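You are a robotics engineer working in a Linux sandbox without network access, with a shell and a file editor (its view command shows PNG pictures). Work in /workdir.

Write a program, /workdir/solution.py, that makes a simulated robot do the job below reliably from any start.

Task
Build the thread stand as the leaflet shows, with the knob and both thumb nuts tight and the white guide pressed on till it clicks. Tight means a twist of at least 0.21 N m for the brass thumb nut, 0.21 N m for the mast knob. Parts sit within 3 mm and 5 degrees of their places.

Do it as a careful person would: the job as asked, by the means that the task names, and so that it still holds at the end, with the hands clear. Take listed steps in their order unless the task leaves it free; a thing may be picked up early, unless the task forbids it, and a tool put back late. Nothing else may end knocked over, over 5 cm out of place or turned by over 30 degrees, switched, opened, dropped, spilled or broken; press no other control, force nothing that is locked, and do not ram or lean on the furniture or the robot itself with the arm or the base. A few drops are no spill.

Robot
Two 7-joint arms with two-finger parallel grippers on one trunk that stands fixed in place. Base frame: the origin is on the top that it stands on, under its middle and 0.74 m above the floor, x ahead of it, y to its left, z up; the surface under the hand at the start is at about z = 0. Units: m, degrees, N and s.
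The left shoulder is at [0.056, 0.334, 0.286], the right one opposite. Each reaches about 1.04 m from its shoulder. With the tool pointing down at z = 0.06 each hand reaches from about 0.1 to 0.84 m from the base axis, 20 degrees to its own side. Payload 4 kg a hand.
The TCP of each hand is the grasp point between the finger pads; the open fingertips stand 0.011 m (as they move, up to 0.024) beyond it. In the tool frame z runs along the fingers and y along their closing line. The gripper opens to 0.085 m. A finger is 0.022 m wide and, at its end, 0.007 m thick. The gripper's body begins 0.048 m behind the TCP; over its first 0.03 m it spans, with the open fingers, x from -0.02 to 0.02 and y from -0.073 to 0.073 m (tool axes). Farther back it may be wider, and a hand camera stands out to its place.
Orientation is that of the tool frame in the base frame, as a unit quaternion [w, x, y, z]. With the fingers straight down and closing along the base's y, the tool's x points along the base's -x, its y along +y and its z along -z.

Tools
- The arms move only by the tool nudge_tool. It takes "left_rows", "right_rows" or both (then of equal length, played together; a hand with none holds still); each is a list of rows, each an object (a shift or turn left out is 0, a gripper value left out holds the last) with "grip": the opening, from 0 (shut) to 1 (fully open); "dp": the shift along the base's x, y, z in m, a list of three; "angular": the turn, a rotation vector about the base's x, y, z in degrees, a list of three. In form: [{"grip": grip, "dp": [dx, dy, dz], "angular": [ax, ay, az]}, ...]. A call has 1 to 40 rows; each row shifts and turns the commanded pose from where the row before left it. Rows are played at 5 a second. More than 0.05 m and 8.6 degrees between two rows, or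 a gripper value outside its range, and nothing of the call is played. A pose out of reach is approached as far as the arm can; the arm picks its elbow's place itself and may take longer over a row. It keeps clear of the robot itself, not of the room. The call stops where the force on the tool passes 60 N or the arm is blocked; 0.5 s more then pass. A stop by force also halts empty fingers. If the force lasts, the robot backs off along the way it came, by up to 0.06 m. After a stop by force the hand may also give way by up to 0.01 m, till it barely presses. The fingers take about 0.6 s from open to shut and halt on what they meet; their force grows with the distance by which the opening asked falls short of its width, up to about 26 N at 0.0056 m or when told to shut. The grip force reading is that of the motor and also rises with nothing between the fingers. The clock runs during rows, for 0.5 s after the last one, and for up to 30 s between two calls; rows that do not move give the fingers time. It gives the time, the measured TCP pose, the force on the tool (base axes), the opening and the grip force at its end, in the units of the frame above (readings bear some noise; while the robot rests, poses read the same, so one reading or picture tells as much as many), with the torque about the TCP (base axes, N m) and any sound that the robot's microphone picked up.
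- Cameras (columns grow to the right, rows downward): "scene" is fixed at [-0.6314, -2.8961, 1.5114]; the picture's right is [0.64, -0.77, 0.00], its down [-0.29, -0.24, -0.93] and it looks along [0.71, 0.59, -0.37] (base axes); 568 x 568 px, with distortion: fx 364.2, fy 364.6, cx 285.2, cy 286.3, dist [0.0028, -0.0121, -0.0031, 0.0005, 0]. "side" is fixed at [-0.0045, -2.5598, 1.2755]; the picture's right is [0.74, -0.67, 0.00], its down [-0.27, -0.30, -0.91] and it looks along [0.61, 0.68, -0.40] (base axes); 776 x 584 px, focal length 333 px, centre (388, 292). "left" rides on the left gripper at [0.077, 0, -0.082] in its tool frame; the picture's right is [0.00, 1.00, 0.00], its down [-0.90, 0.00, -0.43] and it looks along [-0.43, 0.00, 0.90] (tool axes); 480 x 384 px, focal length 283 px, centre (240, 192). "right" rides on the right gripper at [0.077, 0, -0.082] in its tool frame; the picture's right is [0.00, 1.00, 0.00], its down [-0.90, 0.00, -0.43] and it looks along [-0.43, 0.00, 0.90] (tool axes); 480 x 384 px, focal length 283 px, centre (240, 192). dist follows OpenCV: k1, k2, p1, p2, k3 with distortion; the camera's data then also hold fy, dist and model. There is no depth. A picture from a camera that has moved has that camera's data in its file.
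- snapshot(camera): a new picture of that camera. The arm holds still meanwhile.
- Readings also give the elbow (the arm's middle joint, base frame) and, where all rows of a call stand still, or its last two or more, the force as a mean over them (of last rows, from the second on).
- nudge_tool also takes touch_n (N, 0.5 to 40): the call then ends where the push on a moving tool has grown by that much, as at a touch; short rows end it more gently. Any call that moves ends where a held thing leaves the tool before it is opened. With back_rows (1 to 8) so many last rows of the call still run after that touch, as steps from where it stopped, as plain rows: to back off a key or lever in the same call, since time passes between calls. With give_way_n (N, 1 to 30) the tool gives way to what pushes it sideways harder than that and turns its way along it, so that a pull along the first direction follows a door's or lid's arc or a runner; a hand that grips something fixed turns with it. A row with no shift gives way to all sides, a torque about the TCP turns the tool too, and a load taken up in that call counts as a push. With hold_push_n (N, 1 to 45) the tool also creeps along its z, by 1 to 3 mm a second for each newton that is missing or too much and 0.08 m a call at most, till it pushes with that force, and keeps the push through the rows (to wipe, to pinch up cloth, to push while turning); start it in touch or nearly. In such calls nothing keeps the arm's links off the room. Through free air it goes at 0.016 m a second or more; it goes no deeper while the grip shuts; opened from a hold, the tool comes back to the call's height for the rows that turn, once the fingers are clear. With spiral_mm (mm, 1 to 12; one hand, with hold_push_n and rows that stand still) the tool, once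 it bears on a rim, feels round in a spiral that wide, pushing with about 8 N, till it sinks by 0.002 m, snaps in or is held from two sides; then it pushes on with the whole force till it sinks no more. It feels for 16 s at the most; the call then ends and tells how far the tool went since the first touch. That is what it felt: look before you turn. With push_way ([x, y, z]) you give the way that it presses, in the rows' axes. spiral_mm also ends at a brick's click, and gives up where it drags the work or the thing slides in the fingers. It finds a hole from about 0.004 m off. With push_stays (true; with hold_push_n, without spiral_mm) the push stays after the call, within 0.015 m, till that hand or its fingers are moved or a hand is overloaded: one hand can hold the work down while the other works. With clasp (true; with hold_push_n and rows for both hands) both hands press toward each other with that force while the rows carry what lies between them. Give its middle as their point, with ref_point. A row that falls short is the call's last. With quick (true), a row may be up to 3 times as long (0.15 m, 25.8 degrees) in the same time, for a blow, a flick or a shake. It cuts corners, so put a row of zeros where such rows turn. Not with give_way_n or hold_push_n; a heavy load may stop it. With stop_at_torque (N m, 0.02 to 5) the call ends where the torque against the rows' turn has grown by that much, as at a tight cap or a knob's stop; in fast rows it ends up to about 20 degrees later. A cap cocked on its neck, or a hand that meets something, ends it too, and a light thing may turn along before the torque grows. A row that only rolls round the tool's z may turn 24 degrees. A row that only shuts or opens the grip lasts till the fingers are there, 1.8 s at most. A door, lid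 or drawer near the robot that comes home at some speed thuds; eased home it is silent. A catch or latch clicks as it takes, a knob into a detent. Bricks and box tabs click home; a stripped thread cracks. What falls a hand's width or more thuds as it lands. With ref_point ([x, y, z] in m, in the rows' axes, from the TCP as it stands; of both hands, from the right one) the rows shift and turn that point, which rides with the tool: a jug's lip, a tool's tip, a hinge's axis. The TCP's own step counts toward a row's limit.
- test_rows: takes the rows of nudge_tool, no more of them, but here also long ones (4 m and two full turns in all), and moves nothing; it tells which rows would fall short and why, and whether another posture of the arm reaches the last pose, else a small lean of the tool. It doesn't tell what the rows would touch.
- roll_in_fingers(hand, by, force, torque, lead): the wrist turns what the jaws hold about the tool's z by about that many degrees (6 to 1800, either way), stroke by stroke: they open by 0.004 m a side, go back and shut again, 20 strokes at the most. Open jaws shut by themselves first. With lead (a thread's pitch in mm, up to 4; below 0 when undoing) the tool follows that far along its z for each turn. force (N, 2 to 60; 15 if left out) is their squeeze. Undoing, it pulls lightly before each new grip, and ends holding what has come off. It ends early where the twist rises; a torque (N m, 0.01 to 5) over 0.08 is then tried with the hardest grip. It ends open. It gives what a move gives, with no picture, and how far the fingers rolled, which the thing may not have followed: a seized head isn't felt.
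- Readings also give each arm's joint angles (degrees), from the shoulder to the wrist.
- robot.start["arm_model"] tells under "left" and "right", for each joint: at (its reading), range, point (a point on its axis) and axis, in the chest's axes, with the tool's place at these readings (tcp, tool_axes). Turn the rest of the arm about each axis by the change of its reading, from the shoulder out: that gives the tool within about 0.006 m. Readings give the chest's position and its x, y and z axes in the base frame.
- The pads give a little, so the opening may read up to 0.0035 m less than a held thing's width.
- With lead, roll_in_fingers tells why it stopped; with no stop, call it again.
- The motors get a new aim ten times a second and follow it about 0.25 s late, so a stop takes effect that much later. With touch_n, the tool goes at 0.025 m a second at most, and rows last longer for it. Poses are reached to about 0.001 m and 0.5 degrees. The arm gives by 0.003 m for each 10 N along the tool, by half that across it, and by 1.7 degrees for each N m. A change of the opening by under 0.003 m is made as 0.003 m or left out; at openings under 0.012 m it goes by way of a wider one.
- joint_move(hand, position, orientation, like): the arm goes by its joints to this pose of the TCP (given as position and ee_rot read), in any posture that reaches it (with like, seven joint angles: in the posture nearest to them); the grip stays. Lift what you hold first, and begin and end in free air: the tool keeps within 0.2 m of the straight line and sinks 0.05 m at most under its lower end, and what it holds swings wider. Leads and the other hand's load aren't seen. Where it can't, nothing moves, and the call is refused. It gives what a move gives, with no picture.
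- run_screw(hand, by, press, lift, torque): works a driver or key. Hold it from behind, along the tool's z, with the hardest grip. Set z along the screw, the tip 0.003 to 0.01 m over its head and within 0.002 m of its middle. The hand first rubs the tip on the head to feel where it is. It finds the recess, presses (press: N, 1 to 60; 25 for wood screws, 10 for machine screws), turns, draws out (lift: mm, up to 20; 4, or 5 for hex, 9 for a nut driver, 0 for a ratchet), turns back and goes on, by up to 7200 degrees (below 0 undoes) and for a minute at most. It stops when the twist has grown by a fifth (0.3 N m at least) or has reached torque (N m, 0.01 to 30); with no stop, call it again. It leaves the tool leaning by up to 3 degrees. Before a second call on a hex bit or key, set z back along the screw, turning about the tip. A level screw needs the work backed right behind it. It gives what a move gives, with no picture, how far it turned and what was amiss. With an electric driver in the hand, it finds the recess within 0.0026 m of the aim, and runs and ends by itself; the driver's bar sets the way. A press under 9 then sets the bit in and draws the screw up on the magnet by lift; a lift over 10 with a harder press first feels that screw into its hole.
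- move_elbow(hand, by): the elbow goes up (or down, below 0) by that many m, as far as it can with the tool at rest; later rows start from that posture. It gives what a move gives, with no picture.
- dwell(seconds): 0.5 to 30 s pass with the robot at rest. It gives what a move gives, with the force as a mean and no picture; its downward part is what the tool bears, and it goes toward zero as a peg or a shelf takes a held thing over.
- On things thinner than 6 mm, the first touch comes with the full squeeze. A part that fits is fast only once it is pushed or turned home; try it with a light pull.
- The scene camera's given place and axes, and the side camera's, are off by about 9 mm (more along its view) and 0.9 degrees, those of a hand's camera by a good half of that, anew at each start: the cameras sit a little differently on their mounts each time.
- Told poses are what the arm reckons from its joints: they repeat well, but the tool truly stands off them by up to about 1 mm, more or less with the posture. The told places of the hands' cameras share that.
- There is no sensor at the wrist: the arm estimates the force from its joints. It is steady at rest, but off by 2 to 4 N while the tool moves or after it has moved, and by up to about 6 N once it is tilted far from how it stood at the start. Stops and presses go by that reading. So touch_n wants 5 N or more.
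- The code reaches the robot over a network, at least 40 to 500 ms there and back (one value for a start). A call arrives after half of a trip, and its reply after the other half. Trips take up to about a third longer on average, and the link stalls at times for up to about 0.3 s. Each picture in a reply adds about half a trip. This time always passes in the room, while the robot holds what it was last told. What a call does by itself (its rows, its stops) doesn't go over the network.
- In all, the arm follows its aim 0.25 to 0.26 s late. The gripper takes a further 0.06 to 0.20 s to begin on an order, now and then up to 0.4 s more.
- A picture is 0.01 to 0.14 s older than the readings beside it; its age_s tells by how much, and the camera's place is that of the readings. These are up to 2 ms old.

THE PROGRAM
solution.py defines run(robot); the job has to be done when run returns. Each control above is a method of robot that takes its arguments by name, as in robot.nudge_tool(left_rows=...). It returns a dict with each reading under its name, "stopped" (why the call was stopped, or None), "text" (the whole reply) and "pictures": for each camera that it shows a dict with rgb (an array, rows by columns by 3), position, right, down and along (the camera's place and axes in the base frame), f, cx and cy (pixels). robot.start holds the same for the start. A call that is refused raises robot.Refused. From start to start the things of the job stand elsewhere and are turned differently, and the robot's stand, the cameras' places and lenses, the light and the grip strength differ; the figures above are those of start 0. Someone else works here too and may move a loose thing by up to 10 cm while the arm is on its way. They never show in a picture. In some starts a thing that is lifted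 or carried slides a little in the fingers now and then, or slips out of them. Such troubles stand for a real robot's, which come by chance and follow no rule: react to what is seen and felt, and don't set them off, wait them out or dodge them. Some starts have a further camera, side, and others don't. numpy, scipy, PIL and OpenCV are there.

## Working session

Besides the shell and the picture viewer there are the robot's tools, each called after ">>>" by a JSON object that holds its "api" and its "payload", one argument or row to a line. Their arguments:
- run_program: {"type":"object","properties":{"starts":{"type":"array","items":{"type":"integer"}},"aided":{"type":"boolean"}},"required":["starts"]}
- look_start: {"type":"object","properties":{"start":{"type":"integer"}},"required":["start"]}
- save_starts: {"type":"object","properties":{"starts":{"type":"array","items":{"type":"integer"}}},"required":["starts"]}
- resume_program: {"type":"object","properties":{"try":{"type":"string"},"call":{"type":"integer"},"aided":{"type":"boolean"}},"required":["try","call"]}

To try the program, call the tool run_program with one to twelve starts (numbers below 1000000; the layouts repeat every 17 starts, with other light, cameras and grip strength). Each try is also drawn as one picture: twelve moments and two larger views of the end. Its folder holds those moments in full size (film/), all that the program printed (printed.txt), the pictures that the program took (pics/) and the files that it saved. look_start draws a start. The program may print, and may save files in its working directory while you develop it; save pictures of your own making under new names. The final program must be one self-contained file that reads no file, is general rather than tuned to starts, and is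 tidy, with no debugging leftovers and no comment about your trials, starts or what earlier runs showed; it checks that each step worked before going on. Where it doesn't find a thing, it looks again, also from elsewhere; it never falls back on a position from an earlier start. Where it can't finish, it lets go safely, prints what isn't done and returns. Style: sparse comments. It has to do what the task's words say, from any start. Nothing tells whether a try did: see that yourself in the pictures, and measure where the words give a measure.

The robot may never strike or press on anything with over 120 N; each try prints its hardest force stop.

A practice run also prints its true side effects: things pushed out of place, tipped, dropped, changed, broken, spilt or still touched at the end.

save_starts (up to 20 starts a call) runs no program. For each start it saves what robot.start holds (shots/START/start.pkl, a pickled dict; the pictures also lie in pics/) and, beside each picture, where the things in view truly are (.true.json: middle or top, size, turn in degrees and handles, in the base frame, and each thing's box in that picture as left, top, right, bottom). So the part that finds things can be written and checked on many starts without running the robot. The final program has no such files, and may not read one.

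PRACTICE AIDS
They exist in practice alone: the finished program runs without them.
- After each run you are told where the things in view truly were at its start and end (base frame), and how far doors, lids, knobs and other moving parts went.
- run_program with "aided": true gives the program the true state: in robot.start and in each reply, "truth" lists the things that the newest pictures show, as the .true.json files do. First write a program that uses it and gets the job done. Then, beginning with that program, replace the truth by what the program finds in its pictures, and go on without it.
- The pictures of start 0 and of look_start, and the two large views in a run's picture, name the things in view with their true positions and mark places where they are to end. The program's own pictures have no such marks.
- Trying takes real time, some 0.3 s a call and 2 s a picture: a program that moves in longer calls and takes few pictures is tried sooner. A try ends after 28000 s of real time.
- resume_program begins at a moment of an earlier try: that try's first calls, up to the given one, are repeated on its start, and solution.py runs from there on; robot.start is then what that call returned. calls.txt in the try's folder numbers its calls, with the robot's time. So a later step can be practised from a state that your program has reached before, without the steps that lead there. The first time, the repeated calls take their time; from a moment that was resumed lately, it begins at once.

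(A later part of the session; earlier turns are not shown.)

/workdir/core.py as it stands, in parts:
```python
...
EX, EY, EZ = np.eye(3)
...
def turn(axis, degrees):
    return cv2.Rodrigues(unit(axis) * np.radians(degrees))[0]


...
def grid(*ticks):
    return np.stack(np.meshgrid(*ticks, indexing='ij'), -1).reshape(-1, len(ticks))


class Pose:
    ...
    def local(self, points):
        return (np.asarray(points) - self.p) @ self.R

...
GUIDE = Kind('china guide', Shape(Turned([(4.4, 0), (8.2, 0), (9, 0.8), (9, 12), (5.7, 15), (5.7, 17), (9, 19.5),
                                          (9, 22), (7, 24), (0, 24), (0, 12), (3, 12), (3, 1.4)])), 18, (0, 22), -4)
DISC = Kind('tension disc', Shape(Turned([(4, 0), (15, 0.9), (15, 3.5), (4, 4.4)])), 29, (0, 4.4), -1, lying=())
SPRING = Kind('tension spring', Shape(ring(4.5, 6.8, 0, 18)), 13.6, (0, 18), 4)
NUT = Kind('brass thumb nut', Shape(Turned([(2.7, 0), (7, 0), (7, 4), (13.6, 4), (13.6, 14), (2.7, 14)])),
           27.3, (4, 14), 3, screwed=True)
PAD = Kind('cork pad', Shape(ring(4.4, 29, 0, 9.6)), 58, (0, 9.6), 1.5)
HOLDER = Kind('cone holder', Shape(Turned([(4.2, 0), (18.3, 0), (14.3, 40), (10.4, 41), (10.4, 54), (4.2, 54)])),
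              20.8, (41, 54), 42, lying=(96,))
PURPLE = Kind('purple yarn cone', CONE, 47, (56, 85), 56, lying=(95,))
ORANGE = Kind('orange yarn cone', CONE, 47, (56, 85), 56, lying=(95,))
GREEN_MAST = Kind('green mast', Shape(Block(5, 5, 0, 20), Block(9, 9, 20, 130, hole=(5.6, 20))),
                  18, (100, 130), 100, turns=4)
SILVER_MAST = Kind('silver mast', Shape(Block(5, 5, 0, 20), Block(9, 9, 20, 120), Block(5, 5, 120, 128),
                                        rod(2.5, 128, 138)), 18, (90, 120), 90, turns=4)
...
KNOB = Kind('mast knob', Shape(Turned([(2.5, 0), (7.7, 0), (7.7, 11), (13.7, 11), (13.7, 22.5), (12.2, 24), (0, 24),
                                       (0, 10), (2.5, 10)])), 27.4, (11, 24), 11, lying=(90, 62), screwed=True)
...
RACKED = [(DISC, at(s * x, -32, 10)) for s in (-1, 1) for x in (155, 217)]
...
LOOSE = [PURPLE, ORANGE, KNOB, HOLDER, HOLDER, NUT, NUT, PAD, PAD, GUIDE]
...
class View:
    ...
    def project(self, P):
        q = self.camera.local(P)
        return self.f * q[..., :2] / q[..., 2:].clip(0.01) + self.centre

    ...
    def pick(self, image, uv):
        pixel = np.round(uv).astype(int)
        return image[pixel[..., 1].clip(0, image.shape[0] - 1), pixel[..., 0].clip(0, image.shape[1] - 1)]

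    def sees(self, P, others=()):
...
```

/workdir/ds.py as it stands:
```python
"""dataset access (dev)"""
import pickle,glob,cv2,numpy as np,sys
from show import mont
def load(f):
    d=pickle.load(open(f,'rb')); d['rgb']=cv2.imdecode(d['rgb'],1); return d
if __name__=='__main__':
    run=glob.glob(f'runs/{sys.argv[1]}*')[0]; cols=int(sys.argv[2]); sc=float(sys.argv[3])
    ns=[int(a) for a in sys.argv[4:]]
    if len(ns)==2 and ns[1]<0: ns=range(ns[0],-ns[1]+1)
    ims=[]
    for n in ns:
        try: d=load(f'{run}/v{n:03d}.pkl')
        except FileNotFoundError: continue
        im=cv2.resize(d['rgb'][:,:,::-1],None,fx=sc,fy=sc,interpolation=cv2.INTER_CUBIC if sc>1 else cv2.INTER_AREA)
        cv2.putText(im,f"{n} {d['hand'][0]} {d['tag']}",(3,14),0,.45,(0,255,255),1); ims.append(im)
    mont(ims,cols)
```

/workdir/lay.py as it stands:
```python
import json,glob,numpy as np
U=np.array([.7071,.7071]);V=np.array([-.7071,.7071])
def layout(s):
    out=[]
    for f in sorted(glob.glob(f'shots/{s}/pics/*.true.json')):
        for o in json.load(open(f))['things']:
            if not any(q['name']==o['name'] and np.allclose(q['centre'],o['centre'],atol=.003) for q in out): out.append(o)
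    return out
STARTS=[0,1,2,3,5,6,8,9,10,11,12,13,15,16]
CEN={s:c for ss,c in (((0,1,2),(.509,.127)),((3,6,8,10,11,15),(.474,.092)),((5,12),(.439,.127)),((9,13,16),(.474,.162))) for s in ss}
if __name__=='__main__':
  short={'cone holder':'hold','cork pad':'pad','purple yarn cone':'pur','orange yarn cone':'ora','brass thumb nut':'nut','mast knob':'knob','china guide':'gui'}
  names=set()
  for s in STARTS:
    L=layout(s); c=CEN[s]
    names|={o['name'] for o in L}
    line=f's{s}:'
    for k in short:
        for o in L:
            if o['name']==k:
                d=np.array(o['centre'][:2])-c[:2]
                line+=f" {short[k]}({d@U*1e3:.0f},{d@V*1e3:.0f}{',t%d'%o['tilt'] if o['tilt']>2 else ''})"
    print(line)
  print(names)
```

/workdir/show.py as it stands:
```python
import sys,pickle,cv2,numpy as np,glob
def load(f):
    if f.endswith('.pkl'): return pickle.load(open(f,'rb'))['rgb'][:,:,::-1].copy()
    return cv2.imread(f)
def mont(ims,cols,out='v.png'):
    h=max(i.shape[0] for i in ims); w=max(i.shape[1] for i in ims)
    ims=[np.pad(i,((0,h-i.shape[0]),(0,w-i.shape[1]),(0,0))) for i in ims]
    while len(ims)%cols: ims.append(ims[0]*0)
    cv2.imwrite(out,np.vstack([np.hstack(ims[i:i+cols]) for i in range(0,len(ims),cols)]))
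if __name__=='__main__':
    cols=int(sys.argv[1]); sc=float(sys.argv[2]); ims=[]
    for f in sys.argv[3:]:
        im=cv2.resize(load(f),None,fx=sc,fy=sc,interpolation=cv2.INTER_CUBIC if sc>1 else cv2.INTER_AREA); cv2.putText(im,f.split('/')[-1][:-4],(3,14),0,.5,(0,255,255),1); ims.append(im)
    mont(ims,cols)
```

View /workdir/v.png

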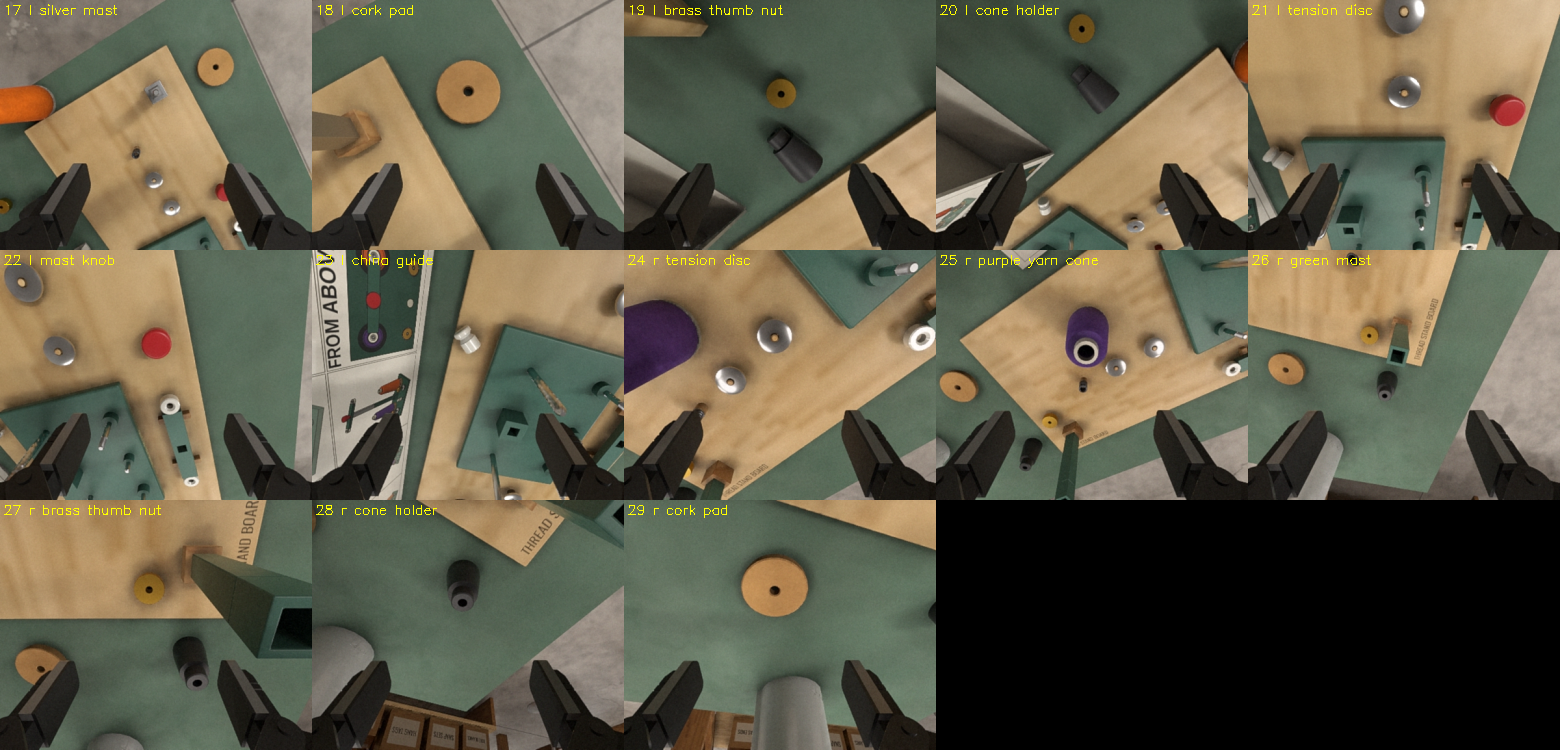

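>>> {"api": "run_program", "payload": {
  "starts": [2,3,5,6,8,9,10,11,12,13,15,16],
  "aided": true
}}

```text
start 2: the program ran to its end; ended at 109 s after 66 calls; force stops 0; side effects: none; picture: runs/014_start2/film.png
truly, at the start (base frame, m): cone holder middle [0.276, 0.035, 0.036], turned 1.0 degrees; cork pad middle [0.407, -0.166, 0.014], turned -41.0 degrees; tension disc middle [0.422, -0.005, 0.021], turned 45.0 degrees; tension disc middle [0.378, -0.049, 0.021], turned 45.0 degrees; purple yarn cone middle [0.211, -0.182, 0.06], turned 168.0 degrees; tension spring middle [0.337, -0.09, 0.028], turned 45.0 degrees; cork pad middle [0.614, 0.363, 0.014], turned -142.0 degrees; tension disc middle [0.641, 0.214, 0.021], turned 45.0 degrees; cone holder middle [0.914, 0.259, 0.027], turned 12.0 degrees; tension disc middle [0.685, 0.258, 0.021], turned 45.0 degrees; tension spring middle [0.726, 0.299, 0.028], turned 45.0 degrees; green mast middle [0.343, -0.194, 0.075], turned 45.0 degrees; orange yarn cone middle [0.715, 0.438, 0.065], turned -43.0 degrees; silver mast middle [0.831, 0.293, 0.079], turned 45.0 degrees; guide arm middle [0.595, 0.041, 0.022], turned 45.0 degrees; china guide middle [0.495, 0.271, 0.018], turned 160.0 degrees
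truly, at the end (base frame, m): cork pad middle [0.407, -0.166, 0.014], turned -41.0 degrees; tension disc middle [0.422, -0.005, 0.021], turned 45.0 degrees; tension disc middle [0.378, -0.049, 0.021], turned 45.0 degrees; purple yarn cone middle [0.211, -0.182, 0.06], turned 168.0 degrees; tension spring middle [0.337, -0.09, 0.028], turned 45.0 degrees; cone holder middle [0.914, 0.259, 0.027], turned 12.0 degrees; green mast middle [0.343, -0.194, 0.075], turned 45.0 degrees; orange yarn cone middle [0.715, 0.438, 0.065], turned -43.0 degrees; silver mast middle [0.831, 0.293, 0.079], turned 45.0 degrees; guide arm middle [0.595, 0.041, 0.022], turned 45.0 degrees; brass thumb nut middle [0.368, -0.119, 0.016], turned 143.0 degrees; thread stand leaflet middle [0.313, 0.286, 0.133], turned 42.0 degrees; brown carton left bottom flap middle [0.389, -0.156, -0.192], turned to 0.0 degrees (shut 90.0, open 0.0); brown carton front bottom flap middle [0.416, -0.134, -0.198], turned to 0.0 degrees (shut 90.0, open 0.0)
truly, parts that move: brown carton back bottom flap turns from 90 (shut) to 0 (open) degrees: 0 at the start, 0 to 0 on the way, 0 at the end; brown carton left bottom flap turns from 90 (shut) to 0 (open) degrees: 0 at the start, 0 to 0 on the way, 0 at the end; brown carton front bottom flap turns from 90 (shut) to 0 (open) degrees: 0 at the start, 0 to 0 on the way, 0 at the end
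right calibrated 0.97 [509.1 127.5   9. ] 45.01
left calibrated 0.97 [508.4 127.    9. ] 44.89
t 71.0 leaflet [-27. 230. 122.] 42.5 [([1.0, -0.1, 7.2], [-0.31, -0.13, -0.01], 47), ([3.7, -2.8, 7.9], [0.16, -0.13, 0.09], 9)]
t 108.7 [14, 9]

start 3: the program ran to its end; ended at 107 s after 68 calls; force stops 0; side effects: none; picture: runs/014_start3/film.png
truly, at the start (base frame, m): cone holder middle [0.131, -0.158, 0.027], turned -18.0 degrees; cork pad middle [0.426, -0.179, 0.014], turned -89.0 degrees; tension disc middle [0.387, -0.04, 0.021], turned 45.0 degrees; tension disc middle [0.343, -0.084, 0.021], turned 45.0 degrees; purple yarn cone middle [0.25, -0.005, 0.065], turned 73.0 degrees; cork pad middle [0.709, 0.168, 0.014], turned 45.0 degrees; tension disc middle [0.606, 0.179, 0.021], turned 45.0 degrees; cone holder middle [0.706, 0.381, 0.036], turned -84.0 degrees; tension disc middle [0.65, 0.223, 0.021], turned 45.0 degrees; green mast middle [0.308, -0.23, 0.075], turned 45.0 degrees; orange yarn cone middle [0.845, 0.152, 0.056], turned -70.0 degrees; silver mast middle [0.795, 0.258, 0.079], turned 45.0 degrees; guide arm middle [0.56, 0.006, 0.022], turned 45.0 degrees; china guide middle [0.496, -0.076, 0.018], turned -64.0 degrees; brass thumb nut middle [0.516, 0.451, 0.007], turned -118.0 degrees; thread stand base middle [0.474, 0.092, 0.054], turned 45.0 degrees
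truly, at the end (base frame, m): cone holder middle [0.131, -0.158, 0.027], turned -18.0 degrees; tension disc middle [0.387, -0.04, 0.021], turned 45.0 degrees; tension disc middle [0.343, -0.084, 0.021], turned 45.0 degrees; purple yarn cone middle [0.25, -0.005, 0.065], turned 73.0 degrees; tension spring middle [0.302, -0.125, 0.028], turned 45.0 degrees; cork pad middle [0.709, 0.168, 0.014], turned 45.0 degrees; tension disc middle [0.606, 0.179, 0.021], turned 45.0 degrees; tension disc middle [0.65, 0.223, 0.021], turned 45.0 degrees; green mast middle [0.308, -0.23, 0.075], turned 45.0 degrees; orange yarn cone middle [0.845, 0.152, 0.056], turned -70.0 degrees; silver mast middle [0.795, 0.258, 0.079], turned 45.0 degrees; guide arm middle [0.56, 0.006, 0.022], turned 45.0 degrees; china guide middle [0.496, -0.076, 0.018], turned -64.0 degrees; mast knob middle [0.677, 0.047, 0.012], turned 66.0 degrees; brass thumb nut middle [0.263, -0.164, 0.016], turned 45.0 degrees; label feeder middle [0.105, -0.317, -0.097], turned 45.0 degrees
truly, parts that move: brown carton back bottom flap turns from 90 (shut) to 0 (open) degrees: 0 at the start, 0 to 0 on the way, 0 at the end; brown carton left bottom flap turns from 90 (shut) to 0 (open) degrees: 0 at the start, 0 to 0 on the way, 0 at the end
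right calibrated 0.95 [473.4  92.    9. ] 44.81
left calibrated 0.98 [473.3  92.4   9. ] 45.0
t 67.6 leaflet [ -7. 227. 122.] 43.9 [([-0.9, 0.8, -2.3], [-0.28, -0.56, 0.0], 64), ([2.4, -0.4, -9.1], [-0.57, -0.36, 0.21], 6)]
t 106.7 [13, 8]

start 5: the program ran to its end; ended at 129 s after 68 calls; force stops 0; side effects: none; picture: runs/014_start5/film.png
truly, at the start (base frame, m): cone holder middle [0.117, -0.227, 0.027], turned -125.0 degrees; tension disc middle [0.351, -0.005, 0.021], turned 45.0 degrees; tension disc middle [0.308, -0.049, 0.021], turned 45.0 degrees; purple yarn cone middle [0.102, -0.099, 0.065], turned 87.0 degrees; cork pad middle [0.833, 0.332, 0.01], turned 164.0 degrees; tension disc middle [0.571, 0.214, 0.021], turned 45.0 degrees; cone holder middle [0.79, 0.163, 0.027], turned 10.0 degrees; tension disc middle [0.614, 0.258, 0.021], turned 45.0 degrees; tension spring middle [0.655, 0.299, 0.028], turned 45.0 degrees; green mast middle [0.272, -0.194, 0.075], turned 45.0 degrees; orange yarn cone middle [0.693, 0.106, 0.056], turned -59.0 degrees; silver mast middle [0.76, 0.293, 0.079], turned 45.0 degrees; guide arm middle [0.525, 0.041, 0.022], turned 45.0 degrees; china guide middle [0.305, 0.137, 0.018], turned 158.0 degrees; mast knob middle [0.496, 0.274, 0.021], turned -134.0 degrees; brass thumb nut middle [0.624, 0.4, 0.016], turned -96.0 degrees
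truly, at the end (base frame, m): cone holder middle [0.117, -0.227, 0.027], turned -125.0 degrees; cork pad middle [0.239, 0.018, 0.014], turned 59.0 degrees; tension disc middle [0.308, -0.049, 0.021], turned 45.0 degrees; purple yarn cone middle [0.102, -0.099, 0.065], turned 87.0 degrees; tension spring middle [0.267, -0.09, 0.028], turned 45.0 degrees; tension disc middle [0.571, 0.214, 0.021], turned 45.0 degrees; tension disc middle [0.614, 0.258, 0.021], turned 45.0 degrees; green mast middle [0.272, -0.194, 0.075], turned 45.0 degrees; orange yarn cone middle [0.643, 0.028, 0.056], turned -66.0 degrees; silver mast middle [0.76, 0.293, 0.079], turned 45.0 degrees; guide arm middle [0.525, 0.041, 0.022], turned 45.0 degrees; mast knob middle [0.496, 0.274, 0.021], turned -134.0 degrees; brass thumb nut middle [0.271, -0.145, 0.016], turned 44.0 degrees; brass thumb nut middle [0.624, 0.4, 0.016], turned -96.0 degrees; label feeder middle [0.07, -0.282, -0.097], turned 45.0 degrees; thread stand leaflet middle [0.269, 0.299, 0.133], turned 45.0 degrees
truly, parts that move: brown carton back bottom flap turns from 90 (shut) to 0 (open) degrees: 0 at the start, 0 to 0 on the way, 0 at the end; brown carton left bottom flap turns from 90 (shut) to 0 (open) degrees: 0 at the start, 0 to 0 on the way, 0 at the end
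right calibrated 0.89 [438.9 127.6   9. ] 45.15
left calibrated 0.98 [439.3 127.3   9. ] 45.04
t 79.6 leaflet [  3. 220. 122.] 45.6 [([3.2, 1.7, -4.2], [-0.17, -0.38, 0.23], 60), ([4.2, 3.5, 4.1], [0.38, 0.1, 0.38], 3)]
no view cone holder
t 128.7 [12, 6]

start 6: the program ran to its end; ended at 103 s after 68 calls; force stops 0; side effects: none; picture: runs/014_start6/film.png
truly, at the start (base frame, m): cone holder middle [0.158, -0.186, 0.031], turned 143.0 degrees; cork pad middle [0.395, -0.175, 0.014], turned -167.0 degrees; tension disc middle [0.387, -0.04, 0.021], turned 45.0 degrees; tension disc middle [0.343, -0.084, 0.021], turned 45.0 degrees; purple yarn cone middle [0.215, -0.049, 0.065], turned 113.0 degrees; tension spring middle [0.302, -0.125, 0.028], turned 45.0 degrees; cork pad middle [0.702, 0.008, 0.005], turned -82.0 degrees; tension disc middle [0.606, 0.179, 0.021], turned 45.0 degrees; cone holder middle [0.877, 0.241, 0.031], turned 169.0 degrees; tension disc middle [0.65, 0.223, 0.021], turned 45.0 degrees; tension spring middle [0.691, 0.264, 0.028], turned 45.0 degrees; green mast middle [0.308, -0.23, 0.075], turned 45.0 degrees; orange yarn cone middle [0.626, 0.369, 0.065], turned -174.0 degrees; silver mast middle [0.795, 0.258, 0.079], turned 45.0 degrees; guide arm middle [0.56, 0.006, 0.022], turned 45.0 degrees; china guide middle [0.463, -0.111, 0.018], turned -177.0 degrees
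truly, at the end (base frame, m): cone holder middle [0.158, -0.186, 0.031], turned 143.0 degrees; cork pad middle [0.395, -0.175, 0.014], turned -167.0 degrees; tension disc middle [0.387, -0.04, 0.021], turned 45.0 degrees; tension disc middle [0.343, -0.084, 0.021], turned 45.0 degrees; purple yarn cone middle [0.215, -0.049, 0.065], turned 113.0 degrees; cork pad middle [0.702, 0.008, 0.005], turned -82.0 degrees; tension disc middle [0.606, 0.179, 0.021], turned 45.0 degrees; cone holder middle [0.877, 0.241, 0.031], turned 169.0 degrees; tension disc middle [0.65, 0.223, 0.021], turned 45.0 degrees; tension spring middle [0.691, 0.264, 0.028], turned 45.0 degrees; green mast middle [0.308, -0.23, 0.075], turned 45.0 degrees; orange yarn cone middle [0.626, 0.369, 0.065], turned -174.0 degrees; silver mast middle [0.795, 0.258, 0.079], turned 45.0 degrees; guide arm middle [0.56, 0.006, 0.022], turned 45.0 degrees; china guide middle [0.463, -0.111, 0.018], turned -177.0 degrees; mast knob middle [0.555, 0.244, 0.021], turned 45.0 degrees
right calibrated 0.98 [473.9  91.5   9. ] 45.02
left calibrated 0.98 [473.7  91.2   9. ] 45.07
t 64.8 leaflet [  9. 230. 122.] 44.5 [([-1.8, 0.5, -5.5], [0.28, 0.29, 0.04], 64), ([-2.7, 1.5, -2.4], [0.03, 0.49, 0.24], 9)]
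t 103.0 [39, 12]

start 8: the program ran to its end; ended at 141 s after 70 calls; force stops 0; side effects: none; picture: runs/014_start8/film.png
truly, at the start (base frame, m): cork pad middle [0.404, -0.183, 0.014], turned 111.0 degrees; tension disc middle [0.387, -0.04, 0.021], turned 45.0 degrees; tension disc middle [0.343, -0.084, 0.021], turned 45.0 degrees; purple yarn cone middle [0.129, -0.209, 0.056], turned -39.0 degrees; tension spring middle [0.302, -0.125, 0.028], turned 45.0 degrees; cork pad middle [0.599, 0.282, 0.014], turned 42.0 degrees; tension disc middle [0.606, 0.179, 0.021], turned 45.0 degrees; cone holder middle [0.564, 0.376, 0.032], turned -60.0 degrees; tension disc middle [0.65, 0.223, 0.021], turned 45.0 degrees; tension spring middle [0.691, 0.264, 0.028], turned 45.0 degrees; green mast middle [0.308, -0.23, 0.075], turned 45.0 degrees; orange yarn cone middle [0.634, 0.456, 0.061], turned -70.0 degrees; silver mast middle [0.795, 0.258, 0.079], turned 45.0 degrees; guide arm middle [0.56, 0.006, 0.022], turned 45.0 degrees; china guide middle [0.458, -0.074, 0.018], turned 171.0 degrees; mast knob middle [0.518, 0.241, 0.021], turned 85.0 degrees
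truly, at the end (base frame, m): cone holder middle [0.151, -0.118, 0.036], turned 142.0 degrees; cork pad middle [0.404, -0.183, 0.014], turned 111.0 degrees; tension disc middle [0.387, -0.04, 0.021], turned 45.0 degrees; tension disc middle [0.343, -0.084, 0.021], turned 45.0 degrees; purple yarn cone middle [0.129, -0.209, 0.056], turned -39.0 degrees; tension spring middle [0.302, -0.125, 0.028], turned 45.0 degrees; green mast middle [0.308, -0.23, 0.075], turned 45.0 degrees; orange yarn cone middle [0.634, 0.456, 0.061], turned -70.0 degrees; silver mast middle [0.795, 0.258, 0.079], turned 45.0 degrees; guide arm middle [0.56, 0.006, 0.022], turned 45.0 degrees; china guide middle [0.458, -0.074, 0.018], turned 171.0 degrees; brass thumb nut middle [0.263, -0.164, 0.016], turned 45.0 degrees; brass thumb nut middle [0.686, -0.018, 0.007], turned 31.0 degrees; label feeder middle [0.105, -0.317, -0.097], turned 45.0 degrees; thread stand leaflet middle [0.235, 0.207, 0.133], turned 49.0 degrees
truly, parts that move: brown carton back bottom flap turns from 90 (shut) to 0 (open) degrees: 0 at the start, 0 to 0 on the way, 0 at the end; brown carton left bottom flap turns from 90 (shut) to 0 (open) degrees: 0 at the start, 0 to 0 on the way, 0 at the end
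right calibrated 0.98 [473.5  90.7   9. ] 44.79
left calibrated 0.98 [473.   92.7   9. ] 45.0
t 83.3 leaflet [-87. 230. 122.] 48.9 [([3.1, 0.8, 1.6], [-0.04, -0.41, 0.51], 63), ([0.4, -1.1, -5.4], [0.42, 0.24, -0.29], 9)]
t 140.4 [-10, 13]

start 9: the program ran to its end; ended at 116 s after 60 calls; force stops 0; side effects: none; picture: runs/014_start9/film.png
truly, at the start (base frame, m): cone holder middle [0.392, -0.081, 0.036], turned -164.0 degrees; cork pad middle [0.201, -0.189, 0.005], turned -159.0 degrees; tension disc middle [0.387, 0.03, 0.021], turned 45.0 degrees; tension disc middle [0.343, -0.013, 0.021], turned 45.0 degrees; purple yarn cone middle [0.15, -0.034, 0.065], turned -133.0 degrees; cork pad middle [0.745, 0.146, 0.005], turned -13.0 degrees; tension disc middle [0.606, 0.25, 0.021], turned 45.0 degrees; cone holder middle [0.691, 0.257, 0.036], turned 129.0 degrees; tension disc middle [0.65, 0.293, 0.021], turned 45.0 degrees; tension spring middle [0.691, 0.334, 0.028], turned 45.0 degrees; green mast middle [0.308, -0.159, 0.075], turned 45.0 degrees; orange yarn cone middle [0.504, 0.506, 0.056], turned 52.0 degrees; silver mast middle [0.795, 0.329, 0.079], turned 45.0 degrees; guide arm middle [0.56, 0.076, 0.022], turned 45.0 degrees; china guide middle [0.353, 0.183, 0.018], turned 74.0 degrees; mast knob middle [0.547, 0.337, 0.021], turned -75.0 degrees
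truly, at the end (base frame, m): cone holder middle [0.392, -0.081, 0.036], turned -164.0 degrees; cork pad middle [0.201, -0.189, 0.005], turned -159.0 degrees; tension disc middle [0.387, 0.03, 0.021], turned 45.0 degrees; tension disc middle [0.343, -0.013, 0.021], turned 45.0 degrees; purple yarn cone middle [0.15, -0.034, 0.065], turned -133.0 degrees; cork pad middle [0.745, 0.146, 0.005], turned -13.0 degrees; tension disc middle [0.606, 0.25, 0.021], turned 45.0 degrees; cone holder middle [0.691, 0.257, 0.036], turned 129.0 degrees; tension disc middle [0.65, 0.293, 0.021], turned 45.0 degrees; green mast middle [0.308, -0.159, 0.075], turned 45.0 degrees; orange yarn cone middle [0.504, 0.506, 0.056], turned 52.0 degrees; silver mast middle [0.795, 0.329, 0.079], turned 45.0 degrees; guide arm middle [0.56, 0.076, 0.022], turned 45.0 degrees; china guide middle [0.353, 0.183, 0.018], turned 74.0 degrees; mast knob middle [0.547, 0.337, 0.021], turned -75.0 degrees; brass thumb nut middle [0.262, -0.067, 0.016], turned 69.0 degrees
right calibrated 0.98 [473.5 163.    9. ] 44.97
left calibrated 0.98 [473.1 162.2   9. ] 44.92
t 77.7 leaflet [  3. 215. 122.] 43.9 [([2.5, -5.0, 4.1], [0.31, -0.3, 0.18], 33), ([4.6, 2.8, 9.8], [0.04, 0.18, 0.28], 7)]
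t 115.2 [-6, 6]

start 10: the program ran to its end; ended at 108 s after 66 calls; force stops 0; side effects: none; picture: runs/014_start10/film.png
truly, at the start (base frame, m): cone holder middle [0.272, -0.067, 0.036], turned -135.0 degrees; cork pad middle [0.39, -0.182, 0.014], turned 18.0 degrees; tension disc middle [0.387, -0.04, 0.021], turned 45.0 degrees; tension disc middle [0.343, -0.084, 0.021], turned 45.0 degrees; purple yarn cone middle [0.172, -0.084, 0.065], turned -98.0 degrees; tension spring middle [0.302, -0.125, 0.028], turned 45.0 degrees; cork pad middle [0.742, 0.064, 0.005], turned 66.0 degrees; tension disc middle [0.606, 0.179, 0.021], turned 45.0 degrees; cone holder middle [0.679, -0.017, 0.027], turned 79.0 degrees; tension disc middle [0.65, 0.223, 0.021], turned 45.0 degrees; tension spring middle [0.691, 0.264, 0.028], turned 45.0 degrees; green mast middle [0.308, -0.23, 0.075], turned 45.0 degrees; orange yarn cone middle [0.588, 0.367, 0.065], turned 27.0 degrees; silver mast middle [0.795, 0.258, 0.079], turned 45.0 degrees; guide arm middle [0.56, 0.006, 0.022], turned 45.0 degrees; china guide middle [0.32, 0.044, 0.018], turned 150.0 degrees
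truly, at the end (base frame, m): cone holder middle [0.272, -0.067, 0.036], turned -135.0 degrees; cork pad middle [0.39, -0.182, 0.014], turned 18.0 degrees; tension disc middle [0.387, -0.04, 0.021], turned 45.0 degrees; tension disc middle [0.343, -0.084, 0.021], turned 45.0 degrees; purple yarn cone middle [0.172, -0.084, 0.065], turned -98.0 degrees; tension spring middle [0.302, -0.125, 0.028], turned 45.0 degrees; cone holder middle [0.679, -0.017, 0.027], turned 79.0 degrees; green mast middle [0.308, -0.23, 0.075], turned 45.0 degrees; orange yarn cone middle [0.588, 0.367, 0.065], turned 27.0 degrees; silver mast middle [0.795, 0.258, 0.079], turned 45.0 degrees; guide arm middle [0.56, 0.006, 0.022], turned 45.0 degrees; china guide middle [0.32, 0.044, 0.018], turned 150.0 degrees; brass thumb nut middle [0.229, -0.178, 0.016], turned -84.0 degrees; brown carton left bottom flap middle [0.353, -0.191, -0.192], turned to 0.0 degrees (shut 90.0, open 0.0); thread stand base middle [0.474, 0.092, 0.054], turned 45.0 degrees; thread stand board middle [0.488, 0.078, 0.015], turned 45.0 degrees
truly, parts that move: brown carton back bottom flap turns from 90 (shut) to 0 (open) degrees: 0 at the start, 0 to 0 on the way, 0 at the end; brown carton left bottom flap turns from 90 (shut) to 0 (open) degrees: 0 at the start, 0 to 0 on the way, 0 at the end
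right calibrated 0.91 [473.5  92.7   9. ] 45.15
left calibrated 0.98 [473.6  91.8   9. ] 44.97
t 68.7 leaflet [-21. 230. 122.] 44.1 [([6.2, -0.2, -1.7], [-0.1, -0.18, -0.82], 63), ([-8.2, -1.2, -2.9], [0.14, 0.52, 0.55], 8)]
t 107.6 [20, 8]

start 11: the program ran to its end; ended at 125 s after 66 calls; force stops 0; side effects: none; picture: runs/014_start11/film.png
truly, at the start (base frame, m): cone holder middle [0.363, -0.215, 0.036], turned 122.0 degrees; cork pad middle [0.282, -0.296, 0.012], turned -137.0 degrees; tension disc middle [0.387, -0.04, 0.021], turned 45.0 degrees; tension disc middle [0.343, -0.084, 0.021], turned 45.0 degrees; purple yarn cone middle [0.154, -0.2, 0.06], turned 56.0 degrees; cork pad middle [0.63, -0.049, 0.005], turned 58.0 degrees; tension disc middle [0.606, 0.179, 0.021], turned 45.0 degrees; cone holder middle [0.672, 0.483, 0.027], turned 68.0 degrees; tension disc middle [0.65, 0.223, 0.021], turned 45.0 degrees; tension spring middle [0.691, 0.264, 0.028], turned 45.0 degrees; green mast middle [0.308, -0.23, 0.075], turned 45.0 degrees; orange yarn cone middle [0.766, 0.325, 0.065], turned -76.0 degrees; silver mast middle [0.795, 0.258, 0.079], turned 45.0 degrees; guide arm middle [0.56, 0.006, 0.022], turned 45.0 degrees; china guide middle [0.314, 0.064, 0.018], turned -93.0 degrees; mast knob middle [0.676, 0.117, 0.021], turned 20.0 degrees
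truly, at the end (base frame, m): cone holder middle [0.363, -0.215, 0.036], turned 122.0 degrees; cork pad middle [0.282, -0.296, 0.012], turned -137.0 degrees; tension disc middle [0.343, -0.084, 0.021], turned 45.0 degrees; purple yarn cone middle [0.154, -0.2, 0.06], turned 56.0 degrees; tension spring middle [0.302, -0.125, 0.028], turned 45.0 degrees; cork pad middle [0.63, -0.049, 0.005], turned 58.0 degrees; green mast middle [0.308, -0.23, 0.075], turned 45.0 degrees; orange yarn cone middle [0.714, 0.333, 0.065], turned -77.0 degrees; silver mast middle [0.795, 0.258, 0.079], turned 45.0 degrees; guide arm middle [0.56, 0.006, 0.022], turned 45.0 degrees; brass thumb nut middle [0.227, -0.163, 0.016], turned 68.0 degrees; thread stand leaflet middle [0.316, 0.291, 0.133], turned 49.0 degrees
right calibrated 0.97 [473.6  90.5   9. ] 44.98
left calibrated 0.98 [473.9  91.8   9. ] 45.05
t 78.8 leaflet [ 31. 233. 122.] 49.0 [([2.2, -1.2, 1.4], [-0.05, 0.01, 0.13], 63), ([0.3, 0.7, -3.2], [-0.5, 0.34, 0.09], 9)]
t 124.3 [3, 13]

start 12: the program ran to its end; ended at 109 s after 70 calls; force stops 0; side effects: none; picture: runs/014_start12/film.png
truly, at the start (base frame, m): cone holder middle [0.117, -0.178, 0.019], turned -56.0 degrees; purple yarn cone middle [0.246, 0.0, 0.065], turned 1.0 degrees; cork pad middle [0.741, 0.443, 0.005], turned 0.0 degrees; tension disc middle [0.571, 0.214, 0.021], turned 45.0 degrees; cone holder middle [0.81, 0.276, 0.036], turned 178.0 degrees; tension disc middle [0.614, 0.258, 0.021], turned 45.0 degrees; green mast middle [0.272, -0.194, 0.075], turned 45.0 degrees; orange yarn cone middle [0.468, 0.525, 0.056], turned -173.0 degrees; silver mast middle [0.76, 0.293, 0.079], turned 45.0 degrees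; guide arm middle [0.525, 0.041, 0.022], turned 45.0 degrees; mast knob middle [0.494, 0.294, 0.021], turned -33.0 degrees; brass thumb nut middle [0.538, -0.054, 0.007], turned 100.0 degrees; thread stand leaflet middle [0.294, 0.307, 0.133], turned 44.0 degrees
truly, at the end (base frame, m): cone holder middle [0.117, -0.178, 0.019], turned -56.0 degrees; cork pad middle [0.095, -0.22, 0.005], turned -143.0 degrees; purple yarn cone middle [0.246, 0.0, 0.065], turned 1.0 degrees; tension disc middle [0.571, 0.214, 0.021], turned 45.0 degrees; tension disc middle [0.614, 0.258, 0.021], turned 45.0 degrees; green mast middle [0.272, -0.194, 0.075], turned 45.0 degrees; silver mast middle [0.76, 0.293, 0.079], turned 45.0 degrees; guide arm middle [0.525, 0.041, 0.022], turned 45.0 degrees; china guide middle [0.34, 0.169, 0.018], turned -46.0 degrees; mast knob middle [0.494, 0.294, 0.021], turned -33.0 degrees; brown carton left bottom flap middle [0.318, -0.156, -0.192], turned to 0.0 degrees (shut 90.0, open 0.0); thread stand leaflet middle [0.294, 0.307, 0.133], turned 44.0 degrees
truly, parts that move: brown carton back bottom flap turns from 90 (shut) to 0 (open) degrees: 0 at the start, 0 to 0 on the way, 0 at the end; brown carton left bottom flap turns from 90 (shut) to 0 (open) degrees: 0 at the start, 0 to 0 on the way, 0 at the end
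right calibrated 0.97 [438. 127.   9.] 44.85
left calibrated 0.98 [438.2 127.    9. ] 44.93
t 69.4 leaflet [ 25. 210. 122.] 44.4 [([0.5, -3.1, 7.9], [-0.23, -0.42, 0.48], 62), ([-5.9, -1.9, -1.7], [0.32, 0.16, 0.0], 4)]
no view cork pad
t 108.9 [14, 1]

start 13: the program ran to its end; ended at 105 s after 64 calls; force stops 0; side effects: none; picture: runs/014_start13/film.png
truly, at the start (base frame, m): cone holder middle [0.173, -0.009, 0.036], turned -155.0 degrees; cork pad middle [0.358, -0.095, 0.014], turned -167.0 degrees; purple yarn cone middle [0.054, -0.12, 0.023], turned -61.0 degrees; cork pad middle [0.666, 0.529, 0.013], turned 49.0 degrees; tension disc middle [0.606, 0.25, 0.021], turned 45.0 degrees; tension disc middle [0.65, 0.293, 0.021], turned 45.0 degrees; tension spring middle [0.691, 0.334, 0.028], turned 45.0 degrees; green mast middle [0.308, -0.159, 0.075], turned 45.0 degrees; orange yarn cone middle [0.737, 0.443, 0.065], turned -179.0 degrees; silver mast middle [0.795, 0.329, 0.079], turned 45.0 degrees; guide arm middle [0.56, 0.076, 0.022], turned 45.0 degrees; mast knob middle [0.555, 0.315, 0.021], turned 45.0 degrees; brass thumb nut middle [0.781, 0.286, 0.016], turned -111.0 degrees; thread stand leaflet middle [0.266, 0.295, 0.133], turned 44.0 degrees; thread stand base middle [0.474, 0.163, 0.054], turned 45.0 degrees
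truly, at the end (base frame, m): cone holder middle [0.173, -0.009, 0.036], turned -155.0 degrees; purple yarn cone middle [0.054, -0.12, 0.023], turned -61.0 degrees; tension disc middle [0.606, 0.25, 0.021], turned 45.0 degrees; tension disc middle [0.65, 0.293, 0.021], turned 45.0 degrees; tension spring middle [0.691, 0.334, 0.028], turned 45.0 degrees; green mast middle [0.308, -0.159, 0.075], turned 45.0 degrees; orange yarn cone middle [0.737, 0.443, 0.065], turned -179.0 degrees; silver mast middle [0.795, 0.329, 0.079], turned 45.0 degrees; guide arm middle [0.56, 0.076, 0.022], turned 45.0 degrees; mast knob middle [0.555, 0.315, 0.021], turned 45.0 degrees; brass thumb nut middle [0.226, -0.103, 0.016], turned 107.0 degrees; thread stand leaflet middle [0.266, 0.295, 0.133], turned 44.0 degrees
truly, parts that move: brown carton back bottom flap turns from 90 (shut) to 0 (open) degrees: 0 at the start, 0 to 0 on the way, 0 at the end; brown carton left bottom flap turns from 90 (shut) to 0 (open) degrees: 0 at the start, 0 to 0 on the way, 0 at the end
right calibrated 0.98 [474.2 162.2   9. ] 44.98
left calibrated 0.94 [473.5 162.5   9. ] 44.97
t 70.3 leaflet [-55. 220. 122.] 44.0 [([1.1, -3.0, -12.8], [-0.27, -0.08, 0.61], 41), ([4.1, 1.3, 8.2], [-0.24, 0.28, 0.45], 7)]
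t 104.3 [-5, 11]

start 15: the program ran to its end; ended at 101 s after 66 calls; force stops 0; side effects: none; picture: runs/014_start15/film.png
truly, at the start (base frame, m): cone holder middle [0.262, -0.078, 0.036], turned 48.0 degrees; cork pad middle [0.39, -0.162, 0.014], turned -116.0 degrees; tension disc middle [0.387, -0.04, 0.021], turned 45.0 degrees; tension disc middle [0.343, -0.084, 0.021], turned 45.0 degrees; purple yarn cone middle [0.106, -0.191, 0.056], turned -85.0 degrees; cork pad middle [0.557, -0.132, 0.005], turned -110.0 degrees; tension disc middle [0.606, 0.179, 0.021], turned 45.0 degrees; cone holder middle [0.607, 0.332, 0.036], turned -115.0 degrees; tension disc middle [0.65, 0.223, 0.021], turned 45.0 degrees; tension spring middle [0.691, 0.264, 0.028], turned 45.0 degrees; green mast middle [0.308, -0.23, 0.075], turned 45.0 degrees; orange yarn cone middle [0.809, 0.103, 0.056], turned -38.0 degrees; silver mast middle [0.795, 0.258, 0.079], turned 45.0 degrees; guide arm middle [0.56, 0.006, 0.022], turned 45.0 degrees; china guide middle [0.333, 0.039, 0.018], turned 39.0 degrees; mast knob middle [0.676, 0.124, 0.021], turned 87.0 degrees
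truly, at the end (base frame, m): cone holder middle [0.262, -0.078, 0.036], turned 48.0 degrees; purple yarn cone middle [0.106, -0.191, 0.056], turned -85.0 degrees; tension disc middle [0.606, 0.179, 0.021], turned 45.0 degrees; tension disc middle [0.65, 0.223, 0.021], turned 45.0 degrees; tension spring middle [0.691, 0.264, 0.028], turned 45.0 degrees; green mast middle [0.308, -0.23, 0.075], turned 45.0 degrees; orange yarn cone middle [0.809, 0.103, 0.056], turned -38.0 degrees; guide arm middle [0.56, 0.006, 0.022], turned 45.0 degrees; mast knob middle [0.676, 0.124, 0.021], turned 87.0 degrees; label feeder middle [0.105, -0.317, -0.097], turned 45.0 degrees; thread stand leaflet middle [0.246, 0.221, 0.133], turned 47.0 degrees
truly, parts that move: brown carton back bottom flap turns from 90 (shut) to 0 (open) degrees: 0 at the start, 0 to 0 on the way, 0 at the end; brown carton left bottom flap turns from 90 (shut) to 0 (open) degrees: 0 at the start, 0 to 0 on the way, 0 at the end
right calibrated 0.92 [474.   90.6   9. ] 45.05
left calibrated 0.98 [473.4  91.6   9. ] 44.98
t 67.7 leaflet [-69. 232. 122.] 47.0 [([4.6, 2.0, -7.7], [-0.36, 0.31, -0.75], 62), ([-1.5, 2.9, -5.3], [-0.37, 0.39, 0.04], 6)]
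t 100.8 [16, 5]

start 16: the program ran to its end; ended at 99 s after 62 calls; force stops 0; side effects: none; picture: runs/014_start16/film.png
truly, at the start (base frame, m): cone holder middle [0.152, -0.173, 0.015], turned 129.0 degrees; cork pad middle [0.423, -0.11, 0.014], turned 109.0 degrees; tension disc middle [0.387, 0.03, 0.021], turned 45.0 degrees; tension disc middle [0.343, -0.013, 0.021], turned 45.0 degrees; purple yarn cone middle [0.214, -0.278, 0.024], turned 128.0 degrees; cork pad middle [0.54, -0.079, 0.005], turned -30.0 degrees; tension disc middle [0.606, 0.25, 0.021], turned 45.0 degrees; cone holder middle [0.572, 0.397, 0.036], turned -52.0 degrees; tension disc middle [0.65, 0.293, 0.021], turned 45.0 degrees; tension spring middle [0.691, 0.334, 0.028], turned 45.0 degrees; green mast middle [0.308, -0.159, 0.075], turned 45.0 degrees; orange yarn cone middle [0.699, 0.408, 0.065], turned -42.0 degrees; silver mast middle [0.795, 0.329, 0.079], turned 45.0 degrees; guide arm middle [0.56, 0.076, 0.022], turned 45.0 degrees; china guide middle [0.429, 0.269, 0.018], turned -141.0 degrees; mast knob middle [0.531, 0.301, 0.021], turned -103.0 degrees
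truly, at the end (base frame, m): cone holder middle [0.152, -0.173, 0.015], turned 129.0 degrees; cork pad middle [0.423, -0.11, 0.014], turned 109.0 degrees; tension disc middle [0.387, 0.03, 0.021], turned 45.0 degrees; tension disc middle [0.343, -0.013, 0.021], turned 45.0 degrees; purple yarn cone middle [0.214, -0.278, 0.024], turned 128.0 degrees; cork pad middle [0.54, -0.079, 0.005], turned -30.0 degrees; tension disc middle [0.606, 0.25, 0.021], turned 45.0 degrees; cone holder middle [0.572, 0.397, 0.036], turned -52.0 degrees; green mast middle [0.308, -0.159, 0.075], turned 45.0 degrees; orange yarn cone middle [0.699, 0.408, 0.065], turned -42.0 degrees; silver mast middle [0.795, 0.329, 0.079], turned 45.0 degrees; guide arm middle [0.56, 0.076, 0.022], turned 45.0 degrees; china guide middle [0.429, 0.269, 0.018], turned -141.0 degrees; mast knob middle [0.531, 0.301, 0.021], turned -103.0 degrees; brass thumb nut middle [0.274, -0.106, 0.016], turned 176.0 degrees; thread stand leaflet middle [0.268, 0.291, 0.133], turned 44.0 degrees
truly, parts that move: brown carton left bottom flap turns from 90 (shut) to 0 (open) degrees: 0 at the start, 0 to 0 on the way, 0 at the end
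right calibrated 0.97 [473.7 162.1   9. ] 45.13
left calibrated 0.98 [473.4 162.5   9. ] 44.95
t 69.3 leaflet [-56. 215. 122.] 43.5 [([4.5, -1.3, -11.4], [-0.12, -0.28, 0.18], 41), ([1.9, -3.7, -1.3], [-0.09, -0.03, -0.45], 7)]
t 99.3 [20, 12]
```

```bash
cd /workdir
cat > dsl.py <<'E'
"""load dataset as Views (dev)"""
import pickle,glob,cv2,numpy as np,sys
import core as C
from core import *
from lay import CEN,layout
from show import mont
RUNS={int(r.split('start')[1]):r for r in glob.glob('runs/013_*')+glob.glob('runs/014_*')}
class FA:
    def __init__(s,hand): s.hand=hand; s.mount=Pose(); s.cast=np.zeros(3); s.shoulder=np.array([.06,.33 if hand=='left' else -.33,.286])
def raw(f):
    d=pickle.load(open(f,'rb')); d['rgb']=cv2.imdecode(d['rgb'],1); return d
def views(run,upto=999,only=None):
    fs=sorted(glob.glob(run+'/v[0-9]*.pkl'))
    arms={h:FA(h) for h in('left','right')}
    heads=[pickle.load(open(f,'rb')) for f in fs]
    for d in heads: arms[d['hand']].mount=Pose(*d['mount']); arms[d['hand']].cast=d['cast']
    out=[]
    for k,d in enumerate(heads[:upto]):
        if only and k+1 not in only: continue
        d['rgb']=cv2.imdecode(d['rgb'],1)
        a=arms[d['hand']]; a.pose=Pose(*d['tcp']); a.width=d['width']
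        v=View(d,a); v.tag=d['tag']; v.number=k+1; v.truth=d['truth']; v.t=d['t']; v.extra=d.get('extra'); out.append(v)
    return arms,out
def truth(s):
    T=pickle.load(open(RUNS[s]+'/truth.pkl','rb'))
    for o in layout(s):
        if not any(q['name']==o['name'] and np.allclose(q['centre'],o['centre'],atol=.003) for q in T): T.append(o)
    return T
def board(s): return Pose((*CEN[s],.009),turn(EZ,45))
E
cat > t11.py <<'E'
from dsl import *
import collections
short={'cone holder':'hold','cork pad':'pad','purple yarn cone':'pur','orange yarn cone':'ora','brass thumb nut':'nut','mast knob':'knob','china guide':'gui'}
for s in sorted(RUNS):
    T=truth(s); c=collections.Counter(short.get(o['name']) for o in T)
    arms,V=views(RUNS[s],15); B=board(s); line=f's{s} '+''.join(f'{k}{c[k]} ' for k in short.values() if c[k]!=(2 if k in('hold','pad','nut') else 1))
    for h in ('right','left'):
        w=[];g=[];m=[]
        for v in V:
            if v.arm.hand!=h: continue
            for L,P in((w,B(grid(np.linspace(-.38,.38,30),np.linspace(-.15,.11,12),[0]))),(g,B(grid(np.linspace(-.09,.09,10),np.linspace(-.06,.06,10),[.013])))):
                if L is w: P=P[(abs(B.local(P)[:,0])>.12)]
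                ok=v.sees(P)
                if ok.sum()>20: L.append(np.median(v.pick(v.rgb,v.project(P[ok])),0))
        line+=f'| {h[0]} wood {np.round(np.median(w,0)).astype(int)} sd{np.round(np.std(np.array(w)[:,1]),0):.0f} plate {np.round(np.median(g,0)).astype(int)} grain {np.mean([v.grain for v in V if v.arm.hand==h]):.1f}'
    print(line)
E
python t11.py
```

```text
s1 | r wood [184 149 105] sd6 plate [72 98 85] grain 1.8| l wood [184 151 104] sd8 plate [70 98 85] grain 1.6
s2 | r wood [206 164 116] sd8 plate [ 77 104  88] grain 1.2| l wood [208 170 117] sd8 plate [ 86 118 102] grain 1.0
s3 | r wood [205 174 132] sd8 plate [ 78 113 105] grain 1.7| l wood [200 170 130] sd13 plate [ 83 122 114] grain 1.2
s5 ora2 | r wood [170 137  92] sd7 plate [64 88 74] grain 1.9| l wood [158 125  84] sd10 plate [64 81 68] grain 1.0
s6 nut0 | r wood [165 142 105] sd5 plate [66 96 88] grain 1.9| l wood [166 136  96] sd8 plate [64 93 82] grain 1.2
s8 | r wood [191 160 118] sd12 plate [67 98 88] grain 1.2| l wood [192 168 122] sd17 plate [ 80 121 107] grain 1.8
s9 nut1 | r wood [172 141  99] sd10 plate [66 93 79] grain 1.2| l wood [166 142 100] sd12 plate [66 98 86] grain 1.3
s10 | r wood [171 140 101] sd4 plate [67 94 82] grain 1.1| l wood [162 132  92] sd5 plate [62 87 75] grain 1.0
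s11 ora2 gui2 | r wood [176 141  95] sd7 plate [66 89 74] grain 1.2| l wood [161 132  88] sd4 plate [59 83 69] grain 1.6
s12 | r wood [204 180 134] sd3 plate [ 78 118 108] grain 1.2| l wood [182 151 105] sd7 plate [ 72 102  90] grain 1.5
s13 | r wood [199 167 116] sd8 plate [ 74 107  92] grain 1.0| l wood [190 152 103] sd11 plate [ 72 101  84] grain 1.7
s15 | r wood [173 149 112] sd9 plate [65 95 87] grain 1.0| l wood [184 155 113] sd8 plate [ 72 104  92] grain 1.2
s16 nut1 | r wood [157 128  90] sd6 plate [58 81 72] grain 1.8| l wood [150 116  81] sd12 plate [63 83 74] grain 1.4
```

```bash
cd /workdir && cat > t12.py <<'E'
from dsl import *
import matplotlib; matplotlib.use('Agg'); import matplotlib.pyplot as plt
kinds={k.name:k for k in LOOSE+[r[0] for r in RACKED]}
S={}
for s in sorted(RUNS):
    T=truth(s); arms,V=views(RUNS[s]); B=board(s)
    W=B(grid(np.linspace(-.38,.38,30),np.linspace(-.15,.11,12),[0])); W=W[abs(B.local(W)[:,0])>.12]
    wood={h:np.median(np.vstack([v.pick(v.rgb,v.project(W[v.sees(W)])) for v in V[:15] if v.arm.hand==h]),0) for h in arms}
    M=B(grid(np.linspace(-.5,.45,30),[-.25,-.2],[-.009])); G=B(grid(np.linspace(-.09,.09,10),np.linspace(-.06,.06,10),[.013]))
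    for v in V:
        L=np.log((cv2.GaussianBlur(v.rgb.astype(np.float32),(0,0),.8)+4)/(wood[v.arm.hand]+4))
        def add(n,P):
            P=P[v.sees(P)]
            if len(P): S.setdefault(n,[]).append(v.pick(L,v.project(P[np.random.choice(len(P),min(len(P),12),False)])))
        add('wood',W);add('mat',M);add('plate',G)
        for o in T:
            k=kinds.get(o['name'])
            if not k or (o['tilt']>3 and k not in (GUIDE,)): continue
            if k is ORANGE and s in(5,11): continue
            c=np.array(o['centre']); t=np.linspace(0,6.28,12); e=np.c_[np.cos(t),np.sin(t),0*t]
            P={PAD:c+.017*e+.005*EZ,NUT:c+.008*e+.007*EZ,KNOB:c+.007*e+.012*EZ,DISC:c+.01*e,GUIDE:c+.003*e,SPRING:c+.003*e,HOLDER:c+.007*e-.005*EZ,PURPLE:c+.016*e-.02*EZ,ORANGE:c+.016*e-.02*EZ,GREEN_MAST:c+.003*e,SILVER_MAST:c+.003*e}.get(k)
            if P is not None: add(k.name,P)
S={k:np.vstack(x) for k,x in S.items()}
pickle.dump(S,open('colours.pkl','wb'))
fig,ax=plt.subplots(1,2,figsize=(16,8))
col=dict(zip(S,plt.cm.tab20.colors))
for k,x in S.items():
    x=x[np.random.choice(len(x),min(len(x),700),False)]
    ax[0].plot(x[:,0]-x[:,1],x[:,2]-x[:,1],'.',ms=3,color=col[k],label=k); ax[1].plot(x[:,0]-x[:,1],x[:,1],'.',ms=3,color=col[k])
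    f=np.c_[x[:,0]-x[:,1],x[:,2]-x[:,1],x[:,1]]
    print(f'{k:18s}',*[np.round(np.percentile(f[:,i],[8,50,92]),2) for i in range(3)])
ax[0].legend(markerscale=5); plt.tight_layout(); plt.savefig('v.png',dpi=85)
E
python t12.py
```

```text
Traceback (most recent call last):
  File "/workdir/t12.py", line 2, in <module>
    import matplotlib; matplotlib.use('Agg'); import matplotlib.pyplot as plt
    ^^^^^^^^^^^^^^^^^
ModuleNotFoundError: No module named 'matplotlib'
```

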